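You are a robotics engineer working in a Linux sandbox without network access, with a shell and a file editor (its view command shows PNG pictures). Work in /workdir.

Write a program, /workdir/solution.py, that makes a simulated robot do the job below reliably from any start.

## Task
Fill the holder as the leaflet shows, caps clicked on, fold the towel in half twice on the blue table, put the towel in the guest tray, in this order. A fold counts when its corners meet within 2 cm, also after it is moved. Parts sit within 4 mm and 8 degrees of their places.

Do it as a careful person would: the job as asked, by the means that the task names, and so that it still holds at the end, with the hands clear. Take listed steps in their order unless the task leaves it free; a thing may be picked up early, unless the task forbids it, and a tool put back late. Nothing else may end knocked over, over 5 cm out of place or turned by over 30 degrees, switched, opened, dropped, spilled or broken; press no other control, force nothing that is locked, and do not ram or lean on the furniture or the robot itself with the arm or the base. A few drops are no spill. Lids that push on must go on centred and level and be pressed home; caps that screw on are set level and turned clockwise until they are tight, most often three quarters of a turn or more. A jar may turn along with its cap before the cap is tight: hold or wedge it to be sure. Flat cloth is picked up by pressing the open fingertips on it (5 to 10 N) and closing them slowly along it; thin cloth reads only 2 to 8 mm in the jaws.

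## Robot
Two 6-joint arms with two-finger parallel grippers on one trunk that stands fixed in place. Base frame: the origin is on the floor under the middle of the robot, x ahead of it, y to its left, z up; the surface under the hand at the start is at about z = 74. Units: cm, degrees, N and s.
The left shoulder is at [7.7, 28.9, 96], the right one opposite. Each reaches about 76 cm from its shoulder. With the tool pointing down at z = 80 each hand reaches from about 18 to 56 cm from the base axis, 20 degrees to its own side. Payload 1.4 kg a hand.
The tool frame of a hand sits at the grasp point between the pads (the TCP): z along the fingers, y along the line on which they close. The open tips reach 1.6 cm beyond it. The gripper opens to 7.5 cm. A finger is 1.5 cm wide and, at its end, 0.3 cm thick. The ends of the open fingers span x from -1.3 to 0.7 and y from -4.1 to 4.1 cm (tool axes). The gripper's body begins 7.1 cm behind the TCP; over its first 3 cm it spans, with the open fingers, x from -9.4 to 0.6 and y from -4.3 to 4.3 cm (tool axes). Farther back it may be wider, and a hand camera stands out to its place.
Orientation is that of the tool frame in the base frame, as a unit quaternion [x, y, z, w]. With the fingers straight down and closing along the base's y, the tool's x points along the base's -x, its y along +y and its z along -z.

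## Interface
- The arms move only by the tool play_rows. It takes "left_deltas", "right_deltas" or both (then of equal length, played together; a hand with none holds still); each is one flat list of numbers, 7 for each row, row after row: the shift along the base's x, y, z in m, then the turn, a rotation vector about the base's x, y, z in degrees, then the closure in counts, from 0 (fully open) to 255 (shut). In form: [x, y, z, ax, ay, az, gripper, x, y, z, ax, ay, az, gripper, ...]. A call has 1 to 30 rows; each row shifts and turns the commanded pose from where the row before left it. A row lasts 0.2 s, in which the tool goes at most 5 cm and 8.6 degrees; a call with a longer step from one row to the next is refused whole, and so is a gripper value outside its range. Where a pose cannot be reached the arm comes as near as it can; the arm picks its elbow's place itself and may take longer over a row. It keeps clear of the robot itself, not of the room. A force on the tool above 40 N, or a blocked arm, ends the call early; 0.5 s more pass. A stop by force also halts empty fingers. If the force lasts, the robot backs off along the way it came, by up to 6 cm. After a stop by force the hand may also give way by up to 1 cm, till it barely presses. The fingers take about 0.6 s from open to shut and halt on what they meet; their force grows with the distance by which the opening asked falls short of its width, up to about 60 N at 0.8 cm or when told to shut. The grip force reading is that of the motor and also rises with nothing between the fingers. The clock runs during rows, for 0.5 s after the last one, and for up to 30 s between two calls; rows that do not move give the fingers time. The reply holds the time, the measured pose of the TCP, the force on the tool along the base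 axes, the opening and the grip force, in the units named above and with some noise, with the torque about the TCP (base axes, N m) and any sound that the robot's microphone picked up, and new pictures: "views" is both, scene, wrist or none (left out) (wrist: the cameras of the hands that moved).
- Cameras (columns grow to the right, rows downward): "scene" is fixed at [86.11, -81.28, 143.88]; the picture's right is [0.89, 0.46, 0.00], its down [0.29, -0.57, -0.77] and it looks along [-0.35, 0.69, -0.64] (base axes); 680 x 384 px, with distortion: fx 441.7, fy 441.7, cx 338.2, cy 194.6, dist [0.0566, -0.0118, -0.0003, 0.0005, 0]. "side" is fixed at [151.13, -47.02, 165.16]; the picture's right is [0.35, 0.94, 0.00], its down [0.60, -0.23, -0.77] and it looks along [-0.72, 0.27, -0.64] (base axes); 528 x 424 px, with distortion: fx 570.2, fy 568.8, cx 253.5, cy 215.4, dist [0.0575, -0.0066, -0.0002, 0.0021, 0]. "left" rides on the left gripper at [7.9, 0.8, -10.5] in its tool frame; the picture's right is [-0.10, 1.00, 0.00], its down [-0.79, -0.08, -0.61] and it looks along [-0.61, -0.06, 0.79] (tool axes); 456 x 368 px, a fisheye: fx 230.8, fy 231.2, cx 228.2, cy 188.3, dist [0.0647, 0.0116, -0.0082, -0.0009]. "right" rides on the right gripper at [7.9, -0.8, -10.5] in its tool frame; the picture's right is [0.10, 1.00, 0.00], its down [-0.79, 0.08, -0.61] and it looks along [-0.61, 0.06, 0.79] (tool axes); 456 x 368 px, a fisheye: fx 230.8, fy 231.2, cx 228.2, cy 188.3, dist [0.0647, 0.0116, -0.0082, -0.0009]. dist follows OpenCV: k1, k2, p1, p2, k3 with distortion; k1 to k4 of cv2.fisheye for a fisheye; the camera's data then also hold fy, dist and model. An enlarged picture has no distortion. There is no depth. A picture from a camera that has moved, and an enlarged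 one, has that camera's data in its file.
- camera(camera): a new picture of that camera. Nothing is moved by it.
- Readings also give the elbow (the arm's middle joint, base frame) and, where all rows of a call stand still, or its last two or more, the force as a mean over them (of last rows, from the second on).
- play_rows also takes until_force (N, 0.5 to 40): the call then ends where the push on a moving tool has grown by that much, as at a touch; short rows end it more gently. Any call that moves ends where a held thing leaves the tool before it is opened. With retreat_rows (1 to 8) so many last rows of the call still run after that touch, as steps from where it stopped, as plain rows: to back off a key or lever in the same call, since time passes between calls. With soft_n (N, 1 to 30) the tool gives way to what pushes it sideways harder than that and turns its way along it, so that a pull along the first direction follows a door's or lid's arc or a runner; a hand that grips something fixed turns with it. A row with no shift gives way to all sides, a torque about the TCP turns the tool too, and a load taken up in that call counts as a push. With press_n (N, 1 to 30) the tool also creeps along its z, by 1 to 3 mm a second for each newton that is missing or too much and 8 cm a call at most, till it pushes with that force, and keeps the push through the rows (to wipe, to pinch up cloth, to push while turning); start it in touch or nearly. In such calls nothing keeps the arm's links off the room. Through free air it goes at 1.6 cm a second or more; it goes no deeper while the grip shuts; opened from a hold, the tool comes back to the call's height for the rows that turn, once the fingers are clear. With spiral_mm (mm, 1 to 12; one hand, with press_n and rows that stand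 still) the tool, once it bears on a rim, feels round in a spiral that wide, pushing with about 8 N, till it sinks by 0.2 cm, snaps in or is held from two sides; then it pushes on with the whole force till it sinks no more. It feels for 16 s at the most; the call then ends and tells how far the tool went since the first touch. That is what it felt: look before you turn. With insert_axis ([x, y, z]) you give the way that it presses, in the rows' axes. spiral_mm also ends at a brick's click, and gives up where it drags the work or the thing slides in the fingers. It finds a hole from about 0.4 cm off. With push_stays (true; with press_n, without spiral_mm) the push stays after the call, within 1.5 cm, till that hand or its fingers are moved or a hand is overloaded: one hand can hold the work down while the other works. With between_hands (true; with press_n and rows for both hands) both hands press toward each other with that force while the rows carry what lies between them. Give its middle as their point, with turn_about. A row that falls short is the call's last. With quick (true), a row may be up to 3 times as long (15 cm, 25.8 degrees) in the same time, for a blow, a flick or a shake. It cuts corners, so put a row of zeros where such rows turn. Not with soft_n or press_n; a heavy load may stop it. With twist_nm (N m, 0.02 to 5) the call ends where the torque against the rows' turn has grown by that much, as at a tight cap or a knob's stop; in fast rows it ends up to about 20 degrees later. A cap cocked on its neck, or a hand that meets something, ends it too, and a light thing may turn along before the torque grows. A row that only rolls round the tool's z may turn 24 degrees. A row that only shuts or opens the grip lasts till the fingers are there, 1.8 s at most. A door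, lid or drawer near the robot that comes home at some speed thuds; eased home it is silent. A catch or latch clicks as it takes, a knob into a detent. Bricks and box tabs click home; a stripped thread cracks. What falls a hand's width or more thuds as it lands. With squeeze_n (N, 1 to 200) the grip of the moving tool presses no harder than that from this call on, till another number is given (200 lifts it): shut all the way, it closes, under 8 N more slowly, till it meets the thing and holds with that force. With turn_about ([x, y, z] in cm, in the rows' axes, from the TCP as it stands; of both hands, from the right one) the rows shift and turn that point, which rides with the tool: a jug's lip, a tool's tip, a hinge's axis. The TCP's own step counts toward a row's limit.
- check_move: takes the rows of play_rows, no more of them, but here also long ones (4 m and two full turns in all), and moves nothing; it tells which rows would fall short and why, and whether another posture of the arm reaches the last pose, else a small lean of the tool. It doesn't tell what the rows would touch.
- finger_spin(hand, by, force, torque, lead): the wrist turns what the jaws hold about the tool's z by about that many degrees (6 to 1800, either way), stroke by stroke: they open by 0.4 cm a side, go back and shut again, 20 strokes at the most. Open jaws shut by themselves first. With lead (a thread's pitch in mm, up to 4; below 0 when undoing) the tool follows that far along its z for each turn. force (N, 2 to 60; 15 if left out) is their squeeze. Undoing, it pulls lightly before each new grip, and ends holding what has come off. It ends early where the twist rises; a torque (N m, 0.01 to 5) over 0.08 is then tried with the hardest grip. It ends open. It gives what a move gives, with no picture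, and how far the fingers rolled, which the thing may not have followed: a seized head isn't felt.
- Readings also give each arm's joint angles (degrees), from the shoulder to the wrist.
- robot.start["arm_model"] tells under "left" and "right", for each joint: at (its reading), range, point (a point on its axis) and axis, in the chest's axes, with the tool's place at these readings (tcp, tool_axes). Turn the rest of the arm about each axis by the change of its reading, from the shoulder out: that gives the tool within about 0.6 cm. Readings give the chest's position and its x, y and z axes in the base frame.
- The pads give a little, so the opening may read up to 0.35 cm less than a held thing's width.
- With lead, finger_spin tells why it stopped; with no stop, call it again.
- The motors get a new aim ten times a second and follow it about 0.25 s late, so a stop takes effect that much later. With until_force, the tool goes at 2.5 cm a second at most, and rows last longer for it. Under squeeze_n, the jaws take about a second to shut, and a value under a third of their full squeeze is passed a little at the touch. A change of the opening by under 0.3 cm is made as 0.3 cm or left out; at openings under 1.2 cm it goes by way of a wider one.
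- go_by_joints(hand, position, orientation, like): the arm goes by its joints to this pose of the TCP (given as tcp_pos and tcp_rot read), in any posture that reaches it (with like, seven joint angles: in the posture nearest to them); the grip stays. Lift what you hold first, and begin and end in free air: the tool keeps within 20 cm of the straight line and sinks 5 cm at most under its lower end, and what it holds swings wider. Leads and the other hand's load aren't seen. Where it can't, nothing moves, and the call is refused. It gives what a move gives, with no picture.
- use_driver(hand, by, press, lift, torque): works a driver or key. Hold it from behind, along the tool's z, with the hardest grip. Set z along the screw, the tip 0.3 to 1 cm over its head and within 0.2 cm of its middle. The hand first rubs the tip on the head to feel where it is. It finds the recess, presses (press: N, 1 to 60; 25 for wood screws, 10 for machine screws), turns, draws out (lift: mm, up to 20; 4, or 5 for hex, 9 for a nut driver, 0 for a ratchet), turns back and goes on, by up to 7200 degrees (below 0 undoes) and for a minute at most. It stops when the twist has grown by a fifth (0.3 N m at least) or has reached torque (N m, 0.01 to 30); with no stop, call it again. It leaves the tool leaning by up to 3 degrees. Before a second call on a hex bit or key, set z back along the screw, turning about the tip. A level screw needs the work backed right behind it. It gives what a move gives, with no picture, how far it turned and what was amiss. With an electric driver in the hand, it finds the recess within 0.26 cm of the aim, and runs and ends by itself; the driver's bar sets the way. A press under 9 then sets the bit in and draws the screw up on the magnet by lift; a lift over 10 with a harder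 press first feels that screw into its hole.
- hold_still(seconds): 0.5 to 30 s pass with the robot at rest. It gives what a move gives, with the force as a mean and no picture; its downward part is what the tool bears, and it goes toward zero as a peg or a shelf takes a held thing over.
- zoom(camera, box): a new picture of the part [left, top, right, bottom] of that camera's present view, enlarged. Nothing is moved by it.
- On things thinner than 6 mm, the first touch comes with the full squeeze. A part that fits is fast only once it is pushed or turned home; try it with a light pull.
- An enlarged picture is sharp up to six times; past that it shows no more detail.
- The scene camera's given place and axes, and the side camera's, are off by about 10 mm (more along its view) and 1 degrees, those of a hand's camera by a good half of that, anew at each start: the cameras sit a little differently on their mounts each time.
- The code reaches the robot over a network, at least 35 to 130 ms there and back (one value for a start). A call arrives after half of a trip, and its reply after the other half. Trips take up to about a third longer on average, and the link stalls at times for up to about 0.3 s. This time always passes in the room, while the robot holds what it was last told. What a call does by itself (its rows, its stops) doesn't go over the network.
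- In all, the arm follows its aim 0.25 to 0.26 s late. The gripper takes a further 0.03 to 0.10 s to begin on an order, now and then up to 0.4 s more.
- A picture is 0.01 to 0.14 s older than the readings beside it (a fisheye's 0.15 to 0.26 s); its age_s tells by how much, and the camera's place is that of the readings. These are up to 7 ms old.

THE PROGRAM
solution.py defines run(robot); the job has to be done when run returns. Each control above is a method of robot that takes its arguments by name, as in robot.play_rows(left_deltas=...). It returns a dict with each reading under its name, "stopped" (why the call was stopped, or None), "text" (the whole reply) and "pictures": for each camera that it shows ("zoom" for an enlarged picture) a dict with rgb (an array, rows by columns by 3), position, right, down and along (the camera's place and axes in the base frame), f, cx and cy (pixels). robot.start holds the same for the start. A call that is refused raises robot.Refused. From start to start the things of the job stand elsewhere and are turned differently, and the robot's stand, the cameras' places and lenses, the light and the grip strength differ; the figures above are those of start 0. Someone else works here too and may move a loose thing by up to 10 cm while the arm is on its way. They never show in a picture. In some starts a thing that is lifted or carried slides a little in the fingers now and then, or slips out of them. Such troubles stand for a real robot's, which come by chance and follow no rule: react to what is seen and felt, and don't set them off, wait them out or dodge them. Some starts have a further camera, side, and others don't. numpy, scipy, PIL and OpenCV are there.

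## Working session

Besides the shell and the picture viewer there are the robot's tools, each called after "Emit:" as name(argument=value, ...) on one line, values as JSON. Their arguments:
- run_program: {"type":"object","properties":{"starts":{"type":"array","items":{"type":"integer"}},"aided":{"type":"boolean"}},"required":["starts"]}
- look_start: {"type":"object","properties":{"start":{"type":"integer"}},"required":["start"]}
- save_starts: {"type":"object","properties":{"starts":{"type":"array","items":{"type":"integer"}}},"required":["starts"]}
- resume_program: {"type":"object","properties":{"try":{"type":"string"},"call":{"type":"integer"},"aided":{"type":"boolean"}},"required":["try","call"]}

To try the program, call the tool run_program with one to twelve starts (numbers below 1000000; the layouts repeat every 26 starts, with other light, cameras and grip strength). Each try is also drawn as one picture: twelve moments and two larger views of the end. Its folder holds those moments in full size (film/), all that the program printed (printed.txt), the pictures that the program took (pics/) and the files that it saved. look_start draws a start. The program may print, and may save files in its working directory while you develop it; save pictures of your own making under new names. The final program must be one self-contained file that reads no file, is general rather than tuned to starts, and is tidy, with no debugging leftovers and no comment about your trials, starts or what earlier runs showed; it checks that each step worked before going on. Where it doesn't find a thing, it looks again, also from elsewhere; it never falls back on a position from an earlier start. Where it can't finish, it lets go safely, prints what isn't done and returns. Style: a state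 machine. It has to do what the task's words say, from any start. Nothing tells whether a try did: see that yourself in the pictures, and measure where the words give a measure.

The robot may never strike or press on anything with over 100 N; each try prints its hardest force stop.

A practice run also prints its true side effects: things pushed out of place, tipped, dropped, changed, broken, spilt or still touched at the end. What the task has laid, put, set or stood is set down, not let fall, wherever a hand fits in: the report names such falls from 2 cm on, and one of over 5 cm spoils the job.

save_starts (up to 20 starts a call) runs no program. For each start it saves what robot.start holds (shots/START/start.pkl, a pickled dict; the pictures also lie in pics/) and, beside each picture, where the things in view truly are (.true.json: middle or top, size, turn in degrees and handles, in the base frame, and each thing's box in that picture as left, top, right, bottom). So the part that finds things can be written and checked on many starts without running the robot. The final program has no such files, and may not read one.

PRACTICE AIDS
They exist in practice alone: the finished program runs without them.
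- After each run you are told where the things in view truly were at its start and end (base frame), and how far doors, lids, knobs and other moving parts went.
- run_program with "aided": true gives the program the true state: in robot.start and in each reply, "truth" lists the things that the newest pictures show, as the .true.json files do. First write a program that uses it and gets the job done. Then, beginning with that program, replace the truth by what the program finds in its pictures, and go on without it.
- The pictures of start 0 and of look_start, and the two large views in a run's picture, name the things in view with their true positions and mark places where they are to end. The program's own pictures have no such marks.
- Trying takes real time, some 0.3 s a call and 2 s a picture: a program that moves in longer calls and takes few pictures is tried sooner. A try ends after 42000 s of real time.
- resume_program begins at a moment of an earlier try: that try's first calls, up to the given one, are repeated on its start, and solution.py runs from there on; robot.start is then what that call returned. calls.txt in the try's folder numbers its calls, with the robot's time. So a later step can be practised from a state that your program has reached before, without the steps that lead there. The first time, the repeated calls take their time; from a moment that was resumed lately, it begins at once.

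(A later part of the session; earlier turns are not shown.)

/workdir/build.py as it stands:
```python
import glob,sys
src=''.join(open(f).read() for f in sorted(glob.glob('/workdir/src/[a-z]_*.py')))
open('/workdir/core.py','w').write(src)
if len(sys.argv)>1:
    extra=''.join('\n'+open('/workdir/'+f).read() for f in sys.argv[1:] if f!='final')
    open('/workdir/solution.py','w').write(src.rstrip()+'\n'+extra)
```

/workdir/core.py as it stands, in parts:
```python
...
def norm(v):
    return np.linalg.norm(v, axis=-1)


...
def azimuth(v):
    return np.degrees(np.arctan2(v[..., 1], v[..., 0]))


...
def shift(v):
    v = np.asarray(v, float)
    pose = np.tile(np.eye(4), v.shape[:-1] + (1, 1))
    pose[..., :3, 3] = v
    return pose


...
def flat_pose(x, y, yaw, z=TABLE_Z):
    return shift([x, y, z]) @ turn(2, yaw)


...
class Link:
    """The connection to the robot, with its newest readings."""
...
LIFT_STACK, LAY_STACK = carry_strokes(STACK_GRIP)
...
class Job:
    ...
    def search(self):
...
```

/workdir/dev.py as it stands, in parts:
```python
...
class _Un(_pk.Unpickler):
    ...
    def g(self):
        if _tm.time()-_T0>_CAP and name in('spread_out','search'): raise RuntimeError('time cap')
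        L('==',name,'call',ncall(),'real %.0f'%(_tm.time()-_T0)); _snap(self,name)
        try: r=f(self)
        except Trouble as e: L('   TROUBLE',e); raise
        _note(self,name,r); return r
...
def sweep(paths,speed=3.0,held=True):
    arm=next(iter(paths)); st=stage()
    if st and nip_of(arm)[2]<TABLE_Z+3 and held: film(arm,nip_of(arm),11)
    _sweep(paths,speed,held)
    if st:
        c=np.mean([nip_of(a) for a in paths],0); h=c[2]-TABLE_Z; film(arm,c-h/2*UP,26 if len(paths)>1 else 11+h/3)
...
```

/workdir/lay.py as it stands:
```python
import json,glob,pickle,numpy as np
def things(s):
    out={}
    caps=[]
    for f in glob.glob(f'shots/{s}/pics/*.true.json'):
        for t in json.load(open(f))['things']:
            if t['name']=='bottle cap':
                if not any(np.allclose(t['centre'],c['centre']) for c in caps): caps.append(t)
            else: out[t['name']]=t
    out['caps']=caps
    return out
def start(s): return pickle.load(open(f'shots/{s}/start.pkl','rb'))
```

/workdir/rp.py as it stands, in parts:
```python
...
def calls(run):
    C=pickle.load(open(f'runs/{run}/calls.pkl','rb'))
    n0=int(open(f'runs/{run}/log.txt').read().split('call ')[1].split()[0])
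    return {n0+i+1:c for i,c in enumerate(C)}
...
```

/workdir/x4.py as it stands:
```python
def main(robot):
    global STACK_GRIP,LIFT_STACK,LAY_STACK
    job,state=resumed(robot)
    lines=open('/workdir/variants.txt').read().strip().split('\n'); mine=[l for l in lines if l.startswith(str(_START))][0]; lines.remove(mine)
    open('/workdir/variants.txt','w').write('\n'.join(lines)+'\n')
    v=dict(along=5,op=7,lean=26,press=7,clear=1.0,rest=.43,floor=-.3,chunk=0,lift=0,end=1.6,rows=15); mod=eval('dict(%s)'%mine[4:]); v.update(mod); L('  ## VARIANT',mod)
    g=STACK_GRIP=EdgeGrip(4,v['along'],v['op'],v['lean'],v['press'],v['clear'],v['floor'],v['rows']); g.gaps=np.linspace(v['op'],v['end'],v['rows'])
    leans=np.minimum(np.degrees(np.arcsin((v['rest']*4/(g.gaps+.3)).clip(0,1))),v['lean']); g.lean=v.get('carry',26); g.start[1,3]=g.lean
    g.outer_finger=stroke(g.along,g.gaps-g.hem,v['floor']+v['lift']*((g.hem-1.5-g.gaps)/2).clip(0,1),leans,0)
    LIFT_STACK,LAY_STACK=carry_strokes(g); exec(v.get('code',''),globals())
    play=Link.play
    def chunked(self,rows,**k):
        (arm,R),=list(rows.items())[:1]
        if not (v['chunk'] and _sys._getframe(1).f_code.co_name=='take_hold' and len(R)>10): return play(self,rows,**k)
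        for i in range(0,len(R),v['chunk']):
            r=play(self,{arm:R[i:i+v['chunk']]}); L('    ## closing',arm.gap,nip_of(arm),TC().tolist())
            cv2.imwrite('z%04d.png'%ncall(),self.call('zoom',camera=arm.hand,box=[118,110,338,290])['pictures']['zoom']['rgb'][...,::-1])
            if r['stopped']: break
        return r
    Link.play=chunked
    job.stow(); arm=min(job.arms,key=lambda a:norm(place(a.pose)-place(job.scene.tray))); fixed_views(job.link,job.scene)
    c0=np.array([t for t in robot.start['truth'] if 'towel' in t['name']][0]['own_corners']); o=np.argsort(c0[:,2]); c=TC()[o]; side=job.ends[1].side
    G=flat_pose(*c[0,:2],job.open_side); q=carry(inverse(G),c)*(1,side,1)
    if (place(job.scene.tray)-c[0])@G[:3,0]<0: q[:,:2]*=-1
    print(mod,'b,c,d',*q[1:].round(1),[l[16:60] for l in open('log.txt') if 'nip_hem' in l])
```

View /workdir/v/a.png

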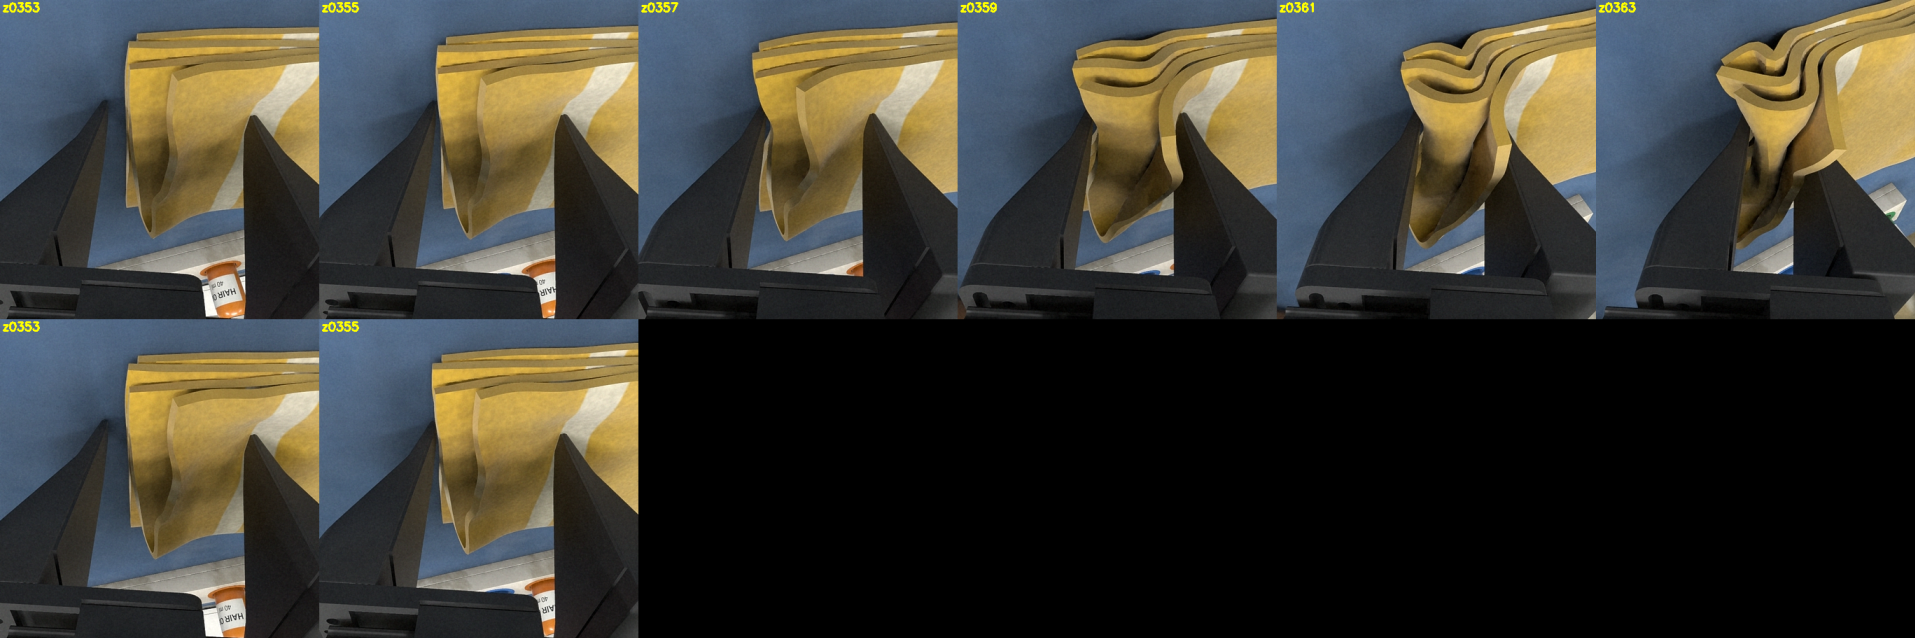

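```bash
cd /workdir && cat rp.py; cat > q24.py <<'E'
"""corner a..d relative to b-c mean through the stow: q24.py RUN..."""
import pickle,sys,glob,re,numpy as np
from scipy.spatial.transform import Rotation as R
np.set_printoptions(precision=1,suppress=True,linewidth=200,sign=' ',floatmode='fixed')
for a in sys.argv[1:]:
  for r in sorted(glob.glob(f'runs/{a}*')):
    C=pickle.load(open(r+'/calls.pkl','rb')); lines=open(r+'/log.txt').read().split('\n'); n0=int(next(l for l in lines if l[:1].isdigit()).split()[0]); on=False
    for l in lines:
        if l.startswith('=='): on=l.startswith('== stow'); o=None
        if on and l[:1].isdigit() and re.search('approach|take_hold|sweep>sweep|release',l) and 'zoom' not in l and 'chunked 2 ' not in l and 'squeeze' not in l:
            n=int(l.split()[0]); rep=C[n-n0][2]; t=[t for t in rep['truth'] if 'towel' in t['name']]; h='left' if 'left_deltas' in C[n-n0][1] else 'right'
            if not t: continue
            c=np.array(t[0]['own_corners']); M=R.from_quat(rep[h+'_tcp_rot']).as_matrix(); nip=np.array(rep[h+'_tcp_pos'])+M@[.2,0,1.6]
            if o is None: o=np.argsort(c[:,2]); print(r)
            y=M[:,1]*[1,1,0]; y/=np.linalg.norm(y); F=np.array([np.cross(y,[0,0,1]),-y,[0,0,1]])
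            print('  ',n,l.split()[2][:18].ljust(18),*((c[o]-nip)@F.T),rep[h+'_finger_gap'],'z %.1f'%nip[2])
E
python q24.py 065 067 068 064_start170 064_start180 064_start184
```

```text
"""offline replay helpers"""
import pickle,glob,os,sys
import core
from core import *
import lay
np.set_printoptions(precision=2,suppress=True,linewidth=200,legacy='1.25')
class Un(pickle.Unpickler):
    def find_class(self,m,n): return getattr(core,n) if hasattr(core,n) and 'numpy' not in m and m!='builtins' else super().find_class(m,n)
def snap(run,n): return Un(open(f'runs/{run}/snap/{n:03d}.pkl','rb')).load()[0]
def calls(run):
    C=pickle.load(open(f'runs/{run}/calls.pkl','rb'))
    n0=int(open(f'runs/{run}/log.txt').read().split('call ')[1].split()[0])
    return {n0+i+1:c for i,c in enumerate(C)}
def picture(run,C,n):
    (cam,p),=C[n][2]['pictures'].items(); p=dict(p); p['rgb']=cv2.imread(f'runs/{run}/my/{n:03d}_{cam}.png')[...,::-1].copy(); return cam,p
def start(run):
    f=f'runs/{run}/start.pkl'
    return pickle.load(open(f,'rb')) if os.path.exists(f) else lay.start(int(run.split('start')[1]))
class Fake:
    class Refused(Exception): pass
    def __init__(s,run): s.start=start(run)
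def draw(view,pts,col=(255,0,0),img=None,z=2):
    if img is None: img=cv2.resize(np.clip(view.image,0,255).astype(np.uint8),None,fx=z,fy=z,interpolation=cv2.INTER_CUBIC)
    for p in view.project(np.reshape(pts,(-1,3))):
        if np.isfinite(p).all() and abs(p).max()<5000: cv2.circle(img,tuple(np.round((p+.5)*z-.5).astype(int).tolist()),1,col,-1)
    return img
def show(imgs,cols=3,f='v/a.png'):
    h=max(i.shape[0] for i in imgs); w=max(i.shape[1] for i in imgs); rows=-(-len(imgs)//cols)
    M=np.zeros((rows*h,min(cols,len(imgs))*w,3),np.uint8)
    for k,i in enumerate(imgs): M[k//cols*h:k//cols*h+i.shape[0],k%cols*w:k%cols*w+i.shape[1]]=i
    cv2.imwrite(f,M[...,::-1])
COL=np.array([(0,200,0),(255,128,0),(0,0,255),(255,100,170),(150,60,220),(255,255,255),(70,100,140),(230,200,30),(120,70,30),(150,150,150),(0,0,0),(60,0,0)],np.uint8)
def survey_views(run,job,last=30):
    S=start(run); C=calls(run); cal=job.scene.calibration; cnt={}; out=[]
    for cam,p in list(S['pictures'].items())+[picture(run,C,n) for n in C if n<=last and C[n][0]=='camera']:
        v=View(p,job.scene.blues.get(cam)); v.camera=cam; v.shot=cnt[cam]=cnt.get(cam,-1)+1; cal.aim(v); out.append(v)
    return out
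def top(v,c,z,r=24,cell=.2):
    ax=np.arange(-r,r,cell); P=grid(ax+c[0],ax+c[1],[z]).reshape(len(ax),len(ax),3)[::-1,::-1]
    return v.sample(v.image,v.project(P)).astype(np.uint8).copy(),COL[v.label_at(P)]
Job.left=property(lambda j:j.arms[0],lambda j,v:0); Job.right=property(lambda j:j.arms[1],lambda j,v:0)
def _take_in(a,p):
    a.link.picture=lambda c:p
    try: return Arm.look(a)
    finally: del a.link.picture
Arm.take_in=_take_in
runs/065_start168
   351 hover>approach>chu [-3.4  2.3 -3.0] [-3.5  2.7 -2.5] [-3.0  2.8 -1.8] [-3.1  1.4 -0.9] 6.96 z 77.3
   365 take_hold>take_hol [-0.7  3.3 -0.8] [-1.5  3.0 -1.0] [-2.0  2.9  0.8] [-2.7  0.7  2.7] 1.05 z 75.8
   368 sweep>sweep>chunke [-0.8  3.4 -1.5] [-1.6  3.0 -1.4] [-1.8  3.1  0.4] [-2.9  1.1  2.2] 1.03 z 97.2
   370 sweep>sweep>chunke [-1.7  2.1 -2.9] [-3.1  1.2 -2.6] [-3.5  1.7 -0.9] [-3.8  0.8  1.6] 0.88 z 97.1
   375 sweep>sweep>chunke [-2.6  2.1 -1.5] [-2.6  2.2 -0.3] [-3.2  1.6  0.9] [-3.5 -0.3  2.6] 0.85 z 76.8
   377 release>release>ch [-2.9  0.9 -1.4] [-2.4  1.9 -1.4] [-3.3  2.5 -0.6] [-3.7  0.9  1.3] 3.95 z 76.2
runs/067_start168
   351 hover>approach>chu [-3.2  2.6 -3.0] [-3.3  2.9 -2.5] [-2.9  3.0 -1.8] [-3.0  1.7 -0.9] 7.46 z 77.3
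   365 take_hold>take_hol [-1.3  3.5 -1.3] [-1.5  3.6 -0.8] [-2.2  3.2  0.5] [-2.2  1.3  3.8] 1.17 z 75.7
   368 sweep>sweep>chunke [-1.3  3.6 -1.5] [-1.5  3.6 -0.9] [-2.2  3.1  0.3] [-2.1  1.2  3.6] 1.16 z 97.4
   370 sweep>sweep>chunke [-2.2  2.3 -3.0] [-2.8  2.2 -2.5] [-3.7  2.0 -0.9] [-3.6  1.9  2.4] 1.06 z 96.4
   375 sweep>sweep>chunke [-2.1  2.9 -1.3] [-2.4  2.9 -0.7] [-3.5  1.9  1.0] [-3.3  0.7  3.7] 1.02 z 76.6
   377 release>release>ch [-3.5  2.2 -1.3] [-4.3  2.5 -0.7] [-3.7  2.7  0.8] [-3.7  0.8  3.4] 3.96 z 76.1
runs/068_start168
   351 hover>approach>chu [-3.1  2.7 -2.9] [-3.2  3.1 -2.4] [-2.8  3.1 -1.7] [-2.9  1.8 -0.8] 7.46 z 77.2
   357 take_hold>take_hol [-1.5  3.6 -0.9] [-1.8  3.5 -0.1] [-1.2  3.4  0.4] [-2.5  1.6  3.8] 1.34 z 75.7
   360 sweep>sweep>chunke [-1.7  3.4 -1.8] [-1.9  3.3 -1.1] [-1.3  3.3 -0.7] [-2.5  1.8  3.2] 1.31 z 97.1
   362 sweep>sweep>chunke [-2.5  1.9 -3.2] [-3.2  1.9 -2.7] [-2.9  2.3 -1.8] [-3.9  2.3  2.2] 1.23 z 96.5
   367 sweep>sweep>chunke [-2.4  2.7 -1.4] [-2.9  2.7 -0.7] [-2.6  2.6  0.0] [-3.4  1.0  3.7] 1.17 z 76.8
   369 release>release>ch [-3.3  2.7 -1.3] [-3.7  3.0 -0.8] [-3.3  3.2 -0.3] [-3.8  1.7  2.5] 4.03 z 76.1
runs/064_start170
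   784 take_hold>hover>li [-3.3  2.1 -5.0] [-3.2  2.1 -4.5] [-2.8  2.5 -3.9] [-3.1  1.3 -3.3] 6.97 z 79.5
   785 take_hold>hover>ap [-3.5  2.1 -2.8] [-3.4  2.0 -2.3] [-2.9  2.5 -1.7] [-3.3  1.3 -1.1] 6.97 z 77.3
   787 take_stack>take_ho [-2.3  1.3 -0.2] [-2.5  1.3  0.5] [-2.2  1.5  1.2] [-2.5  1.9  3.3] 0.9 z 75.0
   789 take_stack>sweep>s [-2.3  1.1 -0.6] [-2.5  1.1  0.0] [-2.2  1.3  0.8] [-2.3  1.8  2.9] 0.87 z 96.7
   791 lay_stack>sweep>sw [-2.7  0.9 -1.5] [-2.9  0.9 -1.0] [-2.6  1.7 -0.6] [-2.4  3.9  0.1] 0.81 z 95.2
   796 lay_stack>sweep>sw [-2.5  0.9 -0.8] [-2.7  1.3  0.0] [-2.6  0.9  1.3] [-2.7  1.3  3.4] 0.76 z 77.2
   798 lay_stack>release> [-1.9  0.9 -1.0] [-2.9  2.1 -0.3] [-2.5  2.4  1.2] [-2.9  1.4  3.0] 3.98 z 75.8
   799 release>rise>line  [-1.4  1.2 -8.8] [-2.3  3.2 -8.8] [-2.0  3.7 -8.4] [-2.6  3.0 -7.5] 3.98 z 83.6
runs/064_start180
   405 take_hold>hover>li [-4.5  3.2 -5.3] [-4.4  3.5 -4.8] [-4.4  3.6 -3.9] [-3.8  2.6 -3.4] 7.01 z 79.6
   406 take_hold>hover>ap [-4.4  3.4 -3.3] [-4.3  3.7 -2.8] [-4.3  3.8 -1.9] [-3.7  2.8 -1.4] 7.01 z 77.6
   408 take_stack>take_ho [-2.3  3.7  0.3] [-1.9  4.7  0.2] [-2.5  5.2  0.7] [-2.9  2.8  3.7] 0.99 z 75.6
   410 take_stack>sweep>s [-2.0  4.1 -1.2] [-1.9  4.7 -1.0] [-2.5  5.2 -0.6] [-2.9  2.7  2.7] 0.96 z 98.1
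   412 lay_stack>sweep>sw [-3.4  3.0 -2.6] [-3.0  3.6 -2.4] [-3.8  4.1 -1.9] [-4.1  2.1  1.9] 0.93 z 98.5
   417 lay_stack>sweep>sw [-2.9  2.9 -1.9] [-1.5  3.2 -2.0] [-2.8  3.9 -0.3] [-3.2  1.3  2.9] 0.93 z 77.7
   419 lay_stack>release> [-2.9  2.1 -2.2] [-2.9  3.5 -2.2] [-3.7  3.5 -0.1] [-3.3  2.3  1.4] 3.97 z 77.0
   420 release>rise>line  [ -3.0   2.1 -11.0] [ -3.6   4.1 -11.0] [ -4.1   3.8 -10.2] [-3.6  2.8 -8.9] 3.97 z 85.8
runs/064_start180
   641 take_hold>hover>li [-4.2  3.2 -5.1] [-3.6  3.5 -4.6] [-4.1  3.4 -4.1] [-4.1  2.2 -3.1] 6.97 z 79.4
   642 take_hold>hover>ap [-4.2  3.3 -3.0] [-3.6  3.6 -2.5] [-4.1  3.5 -2.0] [-4.1  2.3 -1.0] 6.97 z 77.3
   644 take_stack>take_ho [-2.5  4.2 -1.0] [-2.4  4.1 -0.1] [-2.9  4.6  1.4] [-3.1  1.9  4.2] 1.15 z 75.4
   646 take_stack>sweep>s [-2.7  4.1 -2.1] [-2.4  3.9 -1.2] [-3.1  4.3  0.2] [-3.2  1.2  3.0] 1.12 z 98.3
   648 lay_stack>sweep>sw [-4.6  2.8 -2.8] [-4.3  2.5 -1.9] [-4.7  3.2 -0.8] [-4.6  0.2  2.4] 1.08 z 98.6
   653 lay_stack>sweep>sw [-4.0  3.0 -1.2] [-3.2  2.9 -0.2] [-3.5  3.2  1.2] [-3.7 -0.8  3.4] 1.02 z 77.2
   655 lay_stack>release> [-3.9  3.0 -1.3] [-3.2  3.0 -0.4] [-3.6  3.2  1.0] [-3.8 -0.7  3.3] 1.12 z 77.6
   656 release>rise>line  [ -4.8   4.6 -10.7] [ -4.0   5.7 -10.4] [-4.6  5.4 -9.8] [-4.8  4.2 -8.7] 4.0 z 85.5
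runs/064_start184
   361 take_hold>hover>li [-4.4  1.7 -4.6] [-4.4  1.8 -4.0] [-4.2  2.1 -3.5] [-4.0  1.0 -2.3] 6.96 z 78.9
   362 take_hold>hover>ap [-4.4  1.8 -2.3] [-4.4  1.9 -1.7] [-4.2  2.2 -1.2] [-4.0  1.0 -0.0] 6.96 z 76.6
   364 take_stack>take_ho [-2.8  2.8  0.1] [-3.0  3.1  0.9] [-3.2  3.1  2.3] [-2.8  1.1  4.5] 1.15 z 74.8
   366 take_stack>sweep>s [-3.3  2.5  0.1] [-3.2  3.0  0.9] [-3.1  3.1  2.4] [-2.7  1.3  4.6] 1.11 z 96.4
   368 lay_stack>sweep>sw [-2.7  2.6 -1.3] [-2.6  3.4 -0.5] [-3.0  3.8  1.0] [-2.9  3.2  3.8] 1.04 z 95.1
   373 lay_stack>sweep>sw [-2.6  2.9 -0.3] [-2.1  3.0  1.0] [-2.7  2.4  2.9] [-2.2  0.3  4.7] 1.0 z 76.1
   375 lay_stack>release> [-3.5  2.4 -0.6] [-3.2  3.2  0.1] [-3.0  2.7  2.4] [-2.2  1.8  3.7] 4.03 z 75.5
   376 release>rise>line  [-3.4  2.4 -9.0] [-3.3  3.4 -8.7] [-3.1  3.5 -8.1] [-2.8  2.8 -6.9] 4.03 z 83.8
runs/064_start184
   552 take_hold>hover>li [-4.5  1.9 -4.5] [-4.1  2.1 -3.9] [-4.5  2.1 -3.2] [-4.3  1.0 -2.5] 6.99 z 78.8
   553 take_hold>hover>ap [-4.4  1.9 -2.3] [-4.0  2.1 -1.7] [-4.4  2.1 -1.0] [-4.2  1.0 -0.3] 6.99 z 76.6
   555 take_stack>take_ho [-3.7  2.0  0.1] [-3.2  2.1  0.9] [-3.5  3.0  2.0] [-3.7  1.2  4.2] 1.15 z 74.7
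   557 take_stack>sweep>s [-3.8  1.9  0.4] [-3.2  2.0  1.1] [-3.4  3.0  2.2] [-3.6  0.9  4.6] 1.15 z 96.2
   559 lay_stack>sweep>sw [-3.4  2.2 -0.8] [-3.0  2.3  0.2] [-3.4  3.5  0.8] [-3.6  2.6  4.1] 1.07 z 94.8
   564 lay_stack>sweep>sw [-2.5  2.9 -0.1] [-2.9  2.0  1.4] [-3.0  2.4  2.6] [-2.7 -0.5  4.7] 1.0 z 76.0
   566 lay_stack>release> [-3.5  2.6 -0.6] [-2.9  2.7  1.5] [-3.2  2.8  2.5] [-3.0  1.8  3.3] 3.96 z 75.4
   567 release>rise>line  [-3.5  2.6 -8.9] [-2.9  3.5 -8.6] [-3.2  3.7 -7.8] [-3.0  2.7 -7.1] 3.96 z 83.7
```

```bash
cd /workdir && python - <<'E'
s=open('x4.py').read()
s=s.replace("g.gaps-g.hem,v['floor']","g.gaps-g.hem+v.get('drag',0)*(v['op']-g.gaps),v['floor']")
s=s.replace("    play=Link.play\n","""    global release
    rel=release
    def release(arms,opening=3.0,ways_out=None):
        fr=_sys._getframe(1).f_locals; arm,P,side=arms[0],fr['poses'][-1],fr['side']; F=flat_pose(0,0,azimuth(P[:3,1])-90)[:3,:3]
        at=lambda rows:[shift(F@(np.array(r)*(1,side,1)))@P for r in rows]
        if 'back' in v: sweep({arm:at(v['back'])},1)
        rel(arms,v.get('open',4.0),[at(v['out'])] if 'out' in v else None)
    LAY_STACK[-1,2]=v.get('h',1.3)
    play=Link.play
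""")
open('x4.py','w').write(s)
E
printf '168 out=[(0,0,-.5),(-1.5,3.5,-.5)],open=3\n168 back=[(1.2,-1.5,0)]\n168 op=7.4,drag=.5,lean=32\n' > variants.txt && python build.py dev.py x4.py
```

```text
(no output)
```

Emit:
resume_program(try="064_start168", call=343, aided=true)

```text
start 168: the program ran to its end; ended at 596 s after 27 calls; force stops 0; side effects: none; picture: runs/069_start168/film.png
truly, at the start (base frame, cm): mini shampoo bottle middle [34.0, 12.3, 77.6], turned -83.0 degrees; mini hair oil bottle middle [62.5, 10.0, 77.6], turned -25.0 degrees; mini body wash bottle middle [35.3, 3.7, 77.6], turned -104.0 degrees; mini lotion bottle middle [36.0, 24.3, 77.6], turned 137.0 degrees; talc shaker middle [65.3, 26.3, 77.3], turned -29.0 degrees; bottle cap middle [44.5, 16.1, 74.8], turned -129.0 degrees; bottle cap middle [39.1, 11.9, 74.8], turned -66.0 degrees; bottle cap middle [45.8, 22.8, 74.8], turned -29.0 degrees; bottle cap middle [51.4, 7.2, 74.8], turned 155.0 degrees; towel middle [40.3, -18.8, 76.5], its own corners [[37.4, -9.5, 74.3], [36.5, -22.6, 74.3], [43.6, -33.6, 77.6], [44.5, -9.0, 74.3]], 25% lying open; blue table top [59.0, -12.0, 74.0], turned -90.0 degrees; tray top [55.1, -38.5, 74.5], turned -92.0 degrees; bottle holder middle [57.5, -12.0, 75.2], turned -90.0 degrees; guest tray middle [55.1, -38.5, 75.4], turned -92.0 degrees
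truly, at the end (base frame, cm): mini shampoo bottle middle [57.5, -0.9, 78.4], turned -83.0 degrees; mini hair oil bottle middle [57.4, -6.4, 78.4], turned -56.0 degrees; mini body wash bottle middle [57.6, -11.9, 78.4], turned -104.0 degrees; mini lotion bottle middle [57.6, -17.7, 78.4], turned 60.0 degrees; talc shaker middle [57.4, -23.3, 78.1], turned -97.0 degrees; bottle cap middle [57.4, -6.4, 81.9], turned -169.0 degrees; bottle cap middle [57.6, -17.7, 81.9], turned -104.0 degrees; bottle cap middle [57.5, -0.9, 81.9], turned -49.0 degrees; bottle cap middle [57.6, -11.9, 81.9], turned 136.0 degrees; towel middle [52.3, -37.1, 75.8], its own corners [[42.2, -31.6, 77.2], [42.1, -32.1, 77.8], [43.8, -31.5, 78.1], [43.2, -31.5, 74.8]], 26% lying open; tray top [55.1, -38.5, 74.5], turned -92.0 degrees; guest tray middle [55.1, -38.5, 75.4], turned -92.0 degrees; bottle holder middle [57.5, -12.0, 75.2], turned -90.0 degrees; leaflet middle [82.1, -22.2, 87.3], turned -94.0 degrees
{'out': [(0, 0, -0.5), (-1.5, 3.5, -0.5)], 'open': 3} b,c,d [0.1 1.  3.2] [0.6 1.1 3.8] [-0.  -0.6  4.1] [' op 7 right calls 6 gap 1.08 46.6 stray [-0.']
```

Emit:
resume_program(try="064_start168", call=343, aided=true)

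```text
start 168: the program ran to its end; ended at 595 s after 29 calls; force stops 1, the hardest at 44 N; side effects: none; picture: runs/070_start168/film.png
truly, at the start (base frame, cm): mini shampoo bottle middle [34.0, 12.3, 77.6], turned -83.0 degrees; mini hair oil bottle middle [62.5, 10.0, 77.6], turned -25.0 degrees; mini body wash bottle middle [35.3, 3.7, 77.6], turned -104.0 degrees; mini lotion bottle middle [36.0, 24.3, 77.6], turned 137.0 degrees; talc shaker middle [65.3, 26.3, 77.3], turned -29.0 degrees; bottle cap middle [44.5, 16.1, 74.8], turned -129.0 degrees; bottle cap middle [39.1, 11.9, 74.8], turned -66.0 degrees; bottle cap middle [45.8, 22.8, 74.8], turned -29.0 degrees; bottle cap middle [51.4, 7.2, 74.8], turned 155.0 degrees; towel middle [40.3, -18.8, 76.5], its own corners [[37.4, -9.5, 74.3], [36.5, -22.6, 74.3], [43.6, -33.6, 77.6], [44.5, -9.0, 74.3]], 25% lying open; blue table top [59.0, -12.0, 74.0], turned -90.0 degrees; tray top [55.1, -38.5, 74.5], turned -92.0 degrees; bottle holder middle [57.5, -12.0, 75.2], turned -90.0 degrees; guest tray middle [55.1, -38.5, 75.4], turned -92.0 degrees
truly, at the end (base frame, cm): mini shampoo bottle middle [57.5, -0.9, 78.4], turned -83.0 degrees; mini hair oil bottle middle [57.4, -6.4, 78.4], turned -56.0 degrees; mini body wash bottle middle [57.6, -11.9, 78.4], turned -104.0 degrees; mini lotion bottle middle [57.6, -17.7, 78.4], turned 60.0 degrees; talc shaker middle [57.4, -23.3, 78.1], turned -97.0 degrees; bottle cap middle [57.4, -6.4, 81.9], turned -169.0 degrees; bottle cap middle [57.6, -17.7, 81.9], turned -104.0 degrees; bottle cap middle [57.5, -0.9, 81.9], turned -49.0 degrees; bottle cap middle [57.6, -11.9, 81.9], turned 136.0 degrees; towel middle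 [55.6, -39.9, 75.6], its own corners [[45.6, -33.8, 75.0], [45.6, -34.1, 75.8], [47.2, -33.5, 76.9], [46.6, -33.8, 74.8]], 27% lying open; blue table top [59.0, -12.0, 74.0], turned -90.0 degrees; tray top [55.1, -38.5, 74.5], turned -92.0 degrees; guest tray middle [55.1, -38.5, 75.4], turned -92.0 degrees; bottle holder middle [57.5, -12.0, 75.2], turned -90.0 degrees; leaflet middle [82.1, -22.2, 87.3], turned -94.0 degrees
{'back': [(1.2, -1.5, 0)]} b,c,d [0.1 1.  1. ] [0.4 1.  1.8] [-0.3 -0.6  2.9] [' op 7 right calls 7 gap 1.2 47.9 stray [-0.1']
```

Emit:
resume_program(try="064_start168", call=343, aided=true)

```text
start 168: the program ran to its end; ended at 599 s after 26 calls; force stops 1, the hardest at 44 N; side effects: none; picture: runs/071_start168/film.png
truly, at the start (base frame, cm): mini shampoo bottle middle [34.0, 12.3, 77.6], turned -83.0 degrees; mini hair oil bottle middle [62.5, 10.0, 77.6], turned -25.0 degrees; mini body wash bottle middle [35.3, 3.7, 77.6], turned -104.0 degrees; mini lotion bottle middle [36.0, 24.3, 77.6], turned 137.0 degrees; talc shaker middle [65.3, 26.3, 77.3], turned -29.0 degrees; bottle cap middle [44.5, 16.1, 74.8], turned -129.0 degrees; bottle cap middle [39.1, 11.9, 74.8], turned -66.0 degrees; bottle cap middle [45.8, 22.8, 74.8], turned -29.0 degrees; bottle cap middle [51.4, 7.2, 74.8], turned 155.0 degrees; towel middle [40.3, -18.8, 76.5], its own corners [[37.4, -9.5, 74.3], [36.5, -22.6, 74.3], [43.6, -33.6, 77.6], [44.5, -9.0, 74.3]], 25% lying open; blue table top [59.0, -12.0, 74.0], turned -90.0 degrees; tray top [55.1, -38.5, 74.5], turned -92.0 degrees; bottle holder middle [57.5, -12.0, 75.2], turned -90.0 degrees; guest tray middle [55.1, -38.5, 75.4], turned -92.0 degrees
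truly, at the end (base frame, cm): mini shampoo bottle middle [57.5, -0.9, 78.4], turned -83.0 degrees; mini hair oil bottle middle [57.4, -6.4, 78.4], turned -56.0 degrees; mini body wash bottle middle [57.6, -11.9, 78.4], turned -104.0 degrees; mini lotion bottle middle [57.6, -17.7, 78.4], turned 60.0 degrees; talc shaker middle [57.4, -23.3, 78.1], turned -97.0 degrees; bottle cap middle [57.4, -6.4, 81.9], turned -169.0 degrees; bottle cap middle [57.6, -17.7, 81.9], turned -104.0 degrees; bottle cap middle [57.5, -0.9, 81.9], turned -49.0 degrees; bottle cap middle [57.6, -11.9, 81.9], turned 136.0 degrees; towel middle [54.6, -39.1, 75.6], its own corners [[44.5, -32.9, 75.1], [44.5, -33.2, 75.8], [46.1, -33.0, 77.0], [45.7, -32.8, 74.8]], 27% lying open; blue table top [59.0, -12.0, 74.0], turned -90.0 degrees; tray top [55.1, -38.5, 74.5], turned -92.0 degrees; guest tray middle [55.1, -38.5, 75.4], turned -92.0 degrees; bottle holder middle [57.5, -12.0, 75.2], turned -90.0 degrees; leaflet middle [82.1, -22.2, 87.3], turned -94.0 degrees
{'op': 7.4, 'drag': 0.5, 'lean': 32} b,c,d [0.2 1.2 1.1] [0.5 1.2 1.8] [ 0.2 -0.4  3. ] [' op 7.4 right calls 7 gap 1.21 47.9 stray [-']
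```

```bash
cd /workdir; python q24.py 069 070 071
```

```text
runs/069_start168
   351 hover>approach>chu [-3.3  2.4 -3.0] [-3.4  2.7 -2.5] [-2.9  2.8 -1.8] [-3.0  1.4 -0.9] 6.96 z 77.3
   353 take_hold>take_hol [-1.2  3.5 -1.0] [-2.4  2.7  0.3] [-1.7  3.1  0.9] [-2.0  1.1  3.3] 1.08 z 75.3
   356 sweep>sweep>chunke [-0.9  3.3 -2.2] [-2.6  2.5 -0.3] [-1.9  3.0  0.3] [-2.4  1.2  2.6] 1.04 z 98.0
   358 sweep>sweep>chunke [-2.0  1.8 -3.5] [-3.6  1.5 -1.7] [-3.1  2.2 -1.0] [-3.5  1.4  1.6] 0.97 z 97.2
   363 sweep>sweep>chunke [-1.9  2.8 -1.8] [-3.4  1.9  0.1] [-2.7  2.1  0.6] [-3.1  0.2  3.0] 0.95 z 77.1
   365 release>release>ch [-3.2  2.7 -1.6] [-3.4  2.9  0.3] [-2.9  2.5  1.6] [-3.6  0.6  2.4] 2.98 z 76.5
   366 sweep>sweep>chunke [-3.3  2.5 -1.3] [-3.4  2.8 -0.0] [-2.9  2.7  1.3] [-3.2  0.8  2.5] 3.0 z 76.1
runs/070_start168
   351 hover>approach>chu [-3.2  2.4 -3.1] [-3.4  2.7 -2.6] [-2.9  2.8 -1.9] [-3.0  1.5 -1.0] 6.96 z 77.4
   353 take_hold>take_hol [-2.0  3.2 -0.9] [-2.5  3.0  0.3] [-2.2  2.9  1.2] [-2.2  1.0  3.1] 1.62 z 75.9
   354 take_hold>take_hol [-2.2  2.7 -1.1] [-2.5  2.8  0.3] [-2.1  2.9  1.0] [-2.2  1.1  3.0] 1.2 z 76.0
   357 sweep>sweep>chunke [-2.3  2.6 -1.3] [-2.5  2.8  0.0] [-2.1  2.9  0.7] [-2.3  1.3  2.6] 1.18 z 97.2
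   359 sweep>sweep>chunke [-3.3  1.7 -2.8] [-3.3  2.3 -1.5] [-3.0  2.4 -0.5] [-3.6  1.4  1.7] 1.1 z 96.4
   364 sweep>sweep>chunke [-2.9  2.2 -1.5] [-3.1  2.4 -0.1] [-2.8  2.1  1.3] [-3.2  0.3  2.9] 1.07 z 76.8
   367 sweep>sweep>chunke [-3.0  2.4 -1.3] [-3.3  2.4  0.1] [-3.0  2.1  1.5] [-3.4  0.1  3.1] 1.07 z 76.6
   369 release>release>ch [-2.9  2.4 -1.5] [-3.2  2.4 -0.0] [-3.0  2.1  1.3] [-3.4  0.2  3.0] 1.11 z 77.2
runs/071_start168
   351 hover>approach>chu [-3.3  2.5 -3.1] [-3.4  2.8 -2.6] [-3.0  2.9 -1.9] [-3.1  1.6 -1.0] 7.46 z 77.4
   353 take_hold>take_hol [-1.5  3.2 -1.7] [-1.8  3.8 -0.9] [-2.3  3.0 -0.3] [-2.8  2.2  2.9] 1.96 z 76.0
   354 take_hold>take_hol [-0.8  3.2 -1.5] [-1.6  3.7 -0.6] [-2.3  2.9 -0.0] [-2.6  1.8  3.2] 1.21 z 75.9
   357 sweep>sweep>chunke [-0.9  3.5 -1.5] [-1.5  3.7 -0.5] [-2.3  2.9  0.0] [-2.6  1.3  3.2] 1.18 z 97.5
   359 sweep>sweep>chunke [-1.9  2.4 -2.5] [-2.5  2.9 -2.1] [-3.5  2.0 -1.1] [-3.7  1.9  2.2] 1.13 z 96.5
   364 sweep>sweep>chunke [-2.1  2.9 -0.6] [-2.2  3.3  0.2] [-3.2  2.2  0.7] [-3.4  0.8  3.5] 1.07 z 76.7
   366 release>release>ch [-3.1  2.9 -1.2] [-3.2  3.6 -0.3] [-3.4  3.1  0.9] [-3.6  1.5  2.8] 3.77 z 76.0
```

```bash
cd /workdir && grep -h "release>release" runs/070*/log.txt runs/064*/log.txt | grep stopped | cut -c1-220; grep -h -B12 "nip_hem ## op 7" runs/06[34]_*/log.txt | grep sight_corner | cut -c22-200; printf '168 op=7.4,drag=.9,lean=32,press=10\n180 op=7.4,drag=.9,lean=32,press=10\n180 op=7.4,drag=.7,lean=32,press=9,rest=.38\n' > variants.txt
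```

```text
427 t785 lay_out>release>release 6  l [68.62 20.93 77.53] F[ 1.8 -0.8  0.2] gap 0.53/5.6 r [ 40.87 -10.03  78.1 ] F[ 0.9 -0.3 -0.2] gap 0.57/3.0 stopped in row 1 (left hand): the held thing left the tool; the commanded p
 right score 1.00 moved [-0.5  0.1 -1. ] {0: [-0.0, -0.9, 0.8], 1: [0.4, -0.8, 1.5], 2: [0.3, -2.1, 2.4], 3: [0.1, -1.2, 0.3]} 
 right score 0.92 moved [-1.4 -0.6 -2. ] {0: [1.7, -0.9, 1.0], 1: [2.1, -0.4, 1.6], 2: [1.8, -1.7, 2.2], 3: [1.5, -0.9, 0.5]} 
 right score 0.96 moved [-1.3 -0.7 -1. ] {0: [2.3, 0.4, 0.9], 1: [2.3, 0.6, 1.5], 2: [2.5, -1.1, 2.5], 3: [1.7, 0.4, 0.3]} 
 right score 0.86 moved [-1.6 -0.5 -4. ] {0: [2.6, -1.1, 1.8], 1: [2.7, 0.7, 0.3], 2: [1.5, -0.0, 0.9], 3: [3.5, 0.6, 1.9]} 
 right score 0.99 moved [-0.8 -0.1  1. ] {0: [0.5, -0.9, 0.3], 1: [1.3, -1.6, 2.1], 2: [0.9, -0.4, 1.8], 3: [1.1, -0.4, 0.5]} 
 right score 0.87 moved [-0.9 -0.2  0. ] {0: [1.4, -0.5, 1.7], 1: [1.0, -0.7, 0.8], 2: [0.9, -0.5, 0.3], 3: [1.4, -1.8, 2.5]} 
 right score 0.86 moved [-0.6  0.2 -1. ] {0: [1.8, -1.4, 2.2], 1: [1.0, -0.3, 0.4], 2: [0.9, -0.4, 1.0], 3: [2.1, 0.2, 1.9]} 
 right score 0.98 moved [-0.9  0.2 -2. ] {0: [1.1, -0.1, 0.3], 1: [2.0, -1.6, 2.8], 2: [2.7, 0.1, 1.8], 3: [1.4, -0.4, 1.0]} 
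 right score 1.00 moved [-0.3  0.  -1. ] {0: [1.2, -0.9, 0.3], 1: [1.9, -1.5, 2.2], 2: [1.4, -0.5, 1.7], 3: [1.4, -0.6, 0.8]} 
 right score 0.93 moved [ 0.1 -0.4  1. ] {0: [1.8, -0.7, 0.8], 1: [1.3, -0.7, 1.3], 2: [1.2, -1.9, 2.3], 3: [1.1, -0.9, 0.3]} 
 left score 0.91 moved [-0.6  0.   1. ] {0: [0.7, -0.5, 1.4], 1: [0.5, -0.8, 0.9], 2: [0.5, -0.9, 0.3], 3: [0.9, -1.7, 2.6]} 
 left score 0.96 moved [-0.1  0.   3. ] {0: [0.6, -0.8, 0.9], 1: [0.2, -0.8, 1.6], 2: [0.4, -1.9, 2.3], 3: [0.2, -1.0, 0.3]} 
 right score 0.98 moved [-0.7  0.1 -1. ] {0: [0.2, -0.7, 0.3], 1: [0.9, -1.7, 2.3], 2: [1.1, -0.2, 1.7], 3: [-0.1, -0.6, 0.8]} 
 left score 0.74 moved [-0.9 -0.3  0. ] {0: [1.0, -3.1, 1.8], 1: [1.3, -0.3, 0.3], 2: [0.7, -0.6, 1.1], 3: [1.9, -1.2, 2.3]} 
 right score 0.84 moved [-2.  -0.7 -1. ] {0: [1.7, -0.6, 0.3], 1: [2.3, -1.5, 2.1], 2: [2.8, -0.2, 1.9], 3: [1.9, -0.5, 0.8]} 
 right score 0.90 moved [-0.9  0.2 -1. ] {0: [1.5, -0.6, 1.6], 1: [0.3, -1.1, 0.9], 2: [0.3, -1.4, 0.3], 3: [2.0, -1.5, 2.3]} 
 right score 0.97 moved [-0.8  0.1 -1. ] {0: [0.7, -0.7, 0.9], 1: [0.7, -0.3, 1.4], 2: [0.6, -2.0, 2.3], 3: [0.5, -0.5, 0.3]} 
```

Emit:
resume_program(try="064_start168", call=343, aided=true)

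```text
start 168: the program ran to its end; ended at 599 s after 25 calls; force stops 0; side effects: none; picture: runs/072_start168/film.png
truly, at the start (base frame, cm): mini shampoo bottle middle [34.0, 12.3, 77.6], turned -83.0 degrees; mini hair oil bottle middle [62.5, 10.0, 77.6], turned -25.0 degrees; mini body wash bottle middle [35.3, 3.7, 77.6], turned -104.0 degrees; mini lotion bottle middle [36.0, 24.3, 77.6], turned 137.0 degrees; talc shaker middle [65.3, 26.3, 77.3], turned -29.0 degrees; bottle cap middle [44.5, 16.1, 74.8], turned -129.0 degrees; bottle cap middle [39.1, 11.9, 74.8], turned -66.0 degrees; bottle cap middle [45.8, 22.8, 74.8], turned -29.0 degrees; bottle cap middle [51.4, 7.2, 74.8], turned 155.0 degrees; towel middle [40.3, -18.8, 76.5], its own corners [[37.4, -9.5, 74.3], [36.5, -22.6, 74.3], [43.6, -33.6, 77.6], [44.5, -9.0, 74.3]], 25% lying open; blue table top [59.0, -12.0, 74.0], turned -90.0 degrees; tray top [55.1, -38.5, 74.5], turned -92.0 degrees; bottle holder middle [57.5, -12.0, 75.2], turned -90.0 degrees; guest tray middle [55.1, -38.5, 75.4], turned -92.0 degrees
truly, at the end (base frame, cm): mini shampoo bottle middle [57.5, -0.9, 78.4], turned -83.0 degrees; mini hair oil bottle middle [57.4, -6.4, 78.4], turned -56.0 degrees; mini body wash bottle middle [57.6, -11.9, 78.4], turned -104.0 degrees; mini lotion bottle middle [57.6, -17.7, 78.4], turned 60.0 degrees; talc shaker middle [57.4, -23.3, 78.1], turned -97.0 degrees; bottle cap middle [57.4, -6.4, 81.9], turned -169.0 degrees; bottle cap middle [57.6, -17.7, 81.9], turned -104.0 degrees; bottle cap middle [57.5, -0.9, 81.9], turned -49.0 degrees; bottle cap middle [57.6, -11.9, 81.9], turned 136.0 degrees; towel middle [55.3, -38.6, 75.9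], its own corners [[45.9, -33.6, 75.0], [45.0, -33.8, 76.3], [47.2, -33.0, 78.5], [47.0, -33.5, 74.8]], 25% lying open; blue table top [59.0, -12.0, 74.0], turned -90.0 degrees; tray top [55.1, -38.5, 74.5], turned -92.0 degrees; guest tray middle [55.1, -38.5, 75.4], turned -92.0 degrees; bottle holder middle [57.5, -12.0, 75.2], turned -90.0 degrees; leaflet middle [82.1, -22.2, 87.3], turned -94.0 degrees
{'op': 7.4, 'drag': 0.9, 'lean': 32, 'press': 10} b,c,d [0.1 1.1 1. ] [0.4 2.  2.3] [-0.5 -0.2  4.5] [' op 7.4 right calls 6 gap 1.14 50.1 stray [0']
```

Emit:
resume_program(try="064_start180", call=398, aided=true)

```text
start 180: the program ran to its end; ended at 718 s after 25 calls; force stops 0; side effects: none; picture: runs/073_start180/film.png
truly, at the start (base frame, cm): mini shampoo bottle middle [36.0, 27.1, 77.6], turned -161.0 degrees; mini hair oil bottle middle [55.2, 32.0, 77.6], turned 50.0 degrees; mini body wash bottle middle [47.2, 36.0, 77.6], turned -162.0 degrees; mini lotion bottle middle [24.9, 16.7, 77.6], turned 35.0 degrees; talc shaker middle [39.7, 17.7, 77.3], turned 35.0 degrees; bottle cap middle [28.6, 31.1, 74.8], turned 89.0 degrees; bottle cap middle [39.4, 36.9, 74.8], turned 35.0 degrees; bottle cap middle [33.8, 20.6, 74.8], turned -89.0 degrees; towel middle [34.3, 1.2, 76.4], its own corners [[33.6, 10.9, 74.3], [30.6, -2.7, 74.3], [28.6, -3.2, 76.9], [39.6, 12.1, 74.8]], 23% lying open; blue table top [49.0, -2.0, 74.0], turned -90.0 degrees; tray top [35.8, -34.6, 74.5], turned -117.0 degrees; bottle holder middle [47.5, -2.0, 75.2], turned -90.0 degrees; guest tray middle [35.8, -34.6, 75.4], turned -117.0 degrees; leaflet middle [70.6, -12.7, 87.3], turned -86.0 degrees
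truly, at the end (base frame, cm): mini shampoo bottle middle [47.5, 9.3, 78.4], turned 117.0 degrees; mini hair oil bottle middle [47.4, 3.7, 78.4], turned -14.0 degrees; mini body wash bottle middle [47.6, -2.0, 78.4], turned 121.0 degrees; mini lotion bottle middle [47.6, -7.6, 78.4], turned 25.0 degrees; talc shaker middle [47.4, -13.2, 78.1], turned 2.0 degrees; bottle cap middle [47.4, 3.7, 81.9], turned 99.0 degrees; bottle cap middle [47.6, -2.0, 81.9], turned -14.0 degrees; bottle cap middle [47.5, 9.3, 81.9], turned 164.0 degrees; bottle cap middle [47.6, -7.6, 81.9], turned -112.0 degrees; towel middle [36.5, -34.2, 75.8], its own corners [[31.7, -25.6, 74.8], [30.2, -25.2, 76.9], [30.2, -24.5, 75.8], [29.8, -25.4, 74.8]], 26% lying open; blue table top [49.0, -2.0, 74.0], turned -90.0 degrees; tray top [35.8, -34.6, 74.5], turned -117.0 degrees; guest tray middle [35.8, -34.6, 75.4], turned -117.0 degrees; bottle holder middle [47.5, -2.0, 75.2], turned -90.0 degrees; leaflet middle [70.6, -12.7, 87.3], turned -86.0 degrees
{'op': 7.4, 'drag': 0.9, 'lean': 32, 'press': 10} b,c,d [0.7 1.8 0.8] [-0.3  1.8  1.8] [0.3 1.5 2.9] [' op 7.4 right calls 6 gap 1.05 51.1 stray [0']
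```

Emit:
resume_program(try="064_start180", call=398, aided=true)

```text
start 180: the program ran to its end; ended at 718 s after 25 calls; force stops 0; side effects: none; picture: runs/074_start180/film.png
truly, at the start (base frame, cm): mini shampoo bottle middle [36.0, 27.1, 77.6], turned -161.0 degrees; mini hair oil bottle middle [55.2, 32.0, 77.6], turned 50.0 degrees; mini body wash bottle middle [47.2, 36.0, 77.6], turned -162.0 degrees; mini lotion bottle middle [24.9, 16.7, 77.6], turned 35.0 degrees; talc shaker middle [39.7, 17.7, 77.3], turned 35.0 degrees; bottle cap middle [28.6, 31.1, 74.8], turned 89.0 degrees; bottle cap middle [39.4, 36.9, 74.8], turned 35.0 degrees; bottle cap middle [33.8, 20.6, 74.8], turned -89.0 degrees; towel middle [34.3, 1.2, 76.4], its own corners [[33.6, 10.9, 74.3], [30.6, -2.7, 74.3], [28.6, -3.2, 76.9], [39.6, 12.1, 74.8]], 23% lying open; blue table top [49.0, -2.0, 74.0], turned -90.0 degrees; tray top [35.8, -34.6, 74.5], turned -117.0 degrees; bottle holder middle [47.5, -2.0, 75.2], turned -90.0 degrees; guest tray middle [35.8, -34.6, 75.4], turned -117.0 degrees; leaflet middle [70.6, -12.7, 87.3], turned -86.0 degrees
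truly, at the end (base frame, cm): mini shampoo bottle middle [47.5, 9.3, 78.4], turned 117.0 degrees; mini hair oil bottle middle [47.4, 3.7, 78.4], turned -14.0 degrees; mini body wash bottle middle [47.6, -2.0, 78.4], turned 121.0 degrees; mini lotion bottle middle [47.6, -7.6, 78.4], turned 25.0 degrees; talc shaker middle [47.4, -13.2, 78.1], turned 2.0 degrees; bottle cap middle [47.4, 3.7, 81.9], turned 99.0 degrees; bottle cap middle [47.6, -2.0, 81.9], turned -14.0 degrees; bottle cap middle [47.5, 9.3, 81.9], turned 164.0 degrees; bottle cap middle [47.6, -7.6, 81.9], turned -112.0 degrees; towel middle [36.3, -34.1, 75.9], its own corners [[30.9, -25.8, 74.8], [29.9, -25.2, 77.5], [29.8, -24.7, 76.1], [29.3, -25.2, 74.8]], 25% lying open; blue table top [49.0, -2.0, 74.0], turned -90.0 degrees; tray top [35.8, -34.6, 74.5], turned -117.0 degrees; guest tray middle [35.8, -34.6, 75.4], turned -117.0 degrees; bottle holder middle [47.5, -2.0, 75.2], turned -90.0 degrees; leaflet middle [70.6, -12.7, 87.3], turned -86.0 degrees
{'op': 7.4, 'drag': 0.7, 'lean': 32, 'press': 9, 'rest': 0.38} b,c,d [0.2 1.7 0.8] [-0.5  1.5  2.1] [-0.1  1.2  3.5] [' op 7.4 right calls 6 gap 1.02 53.3 stray [-']
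```

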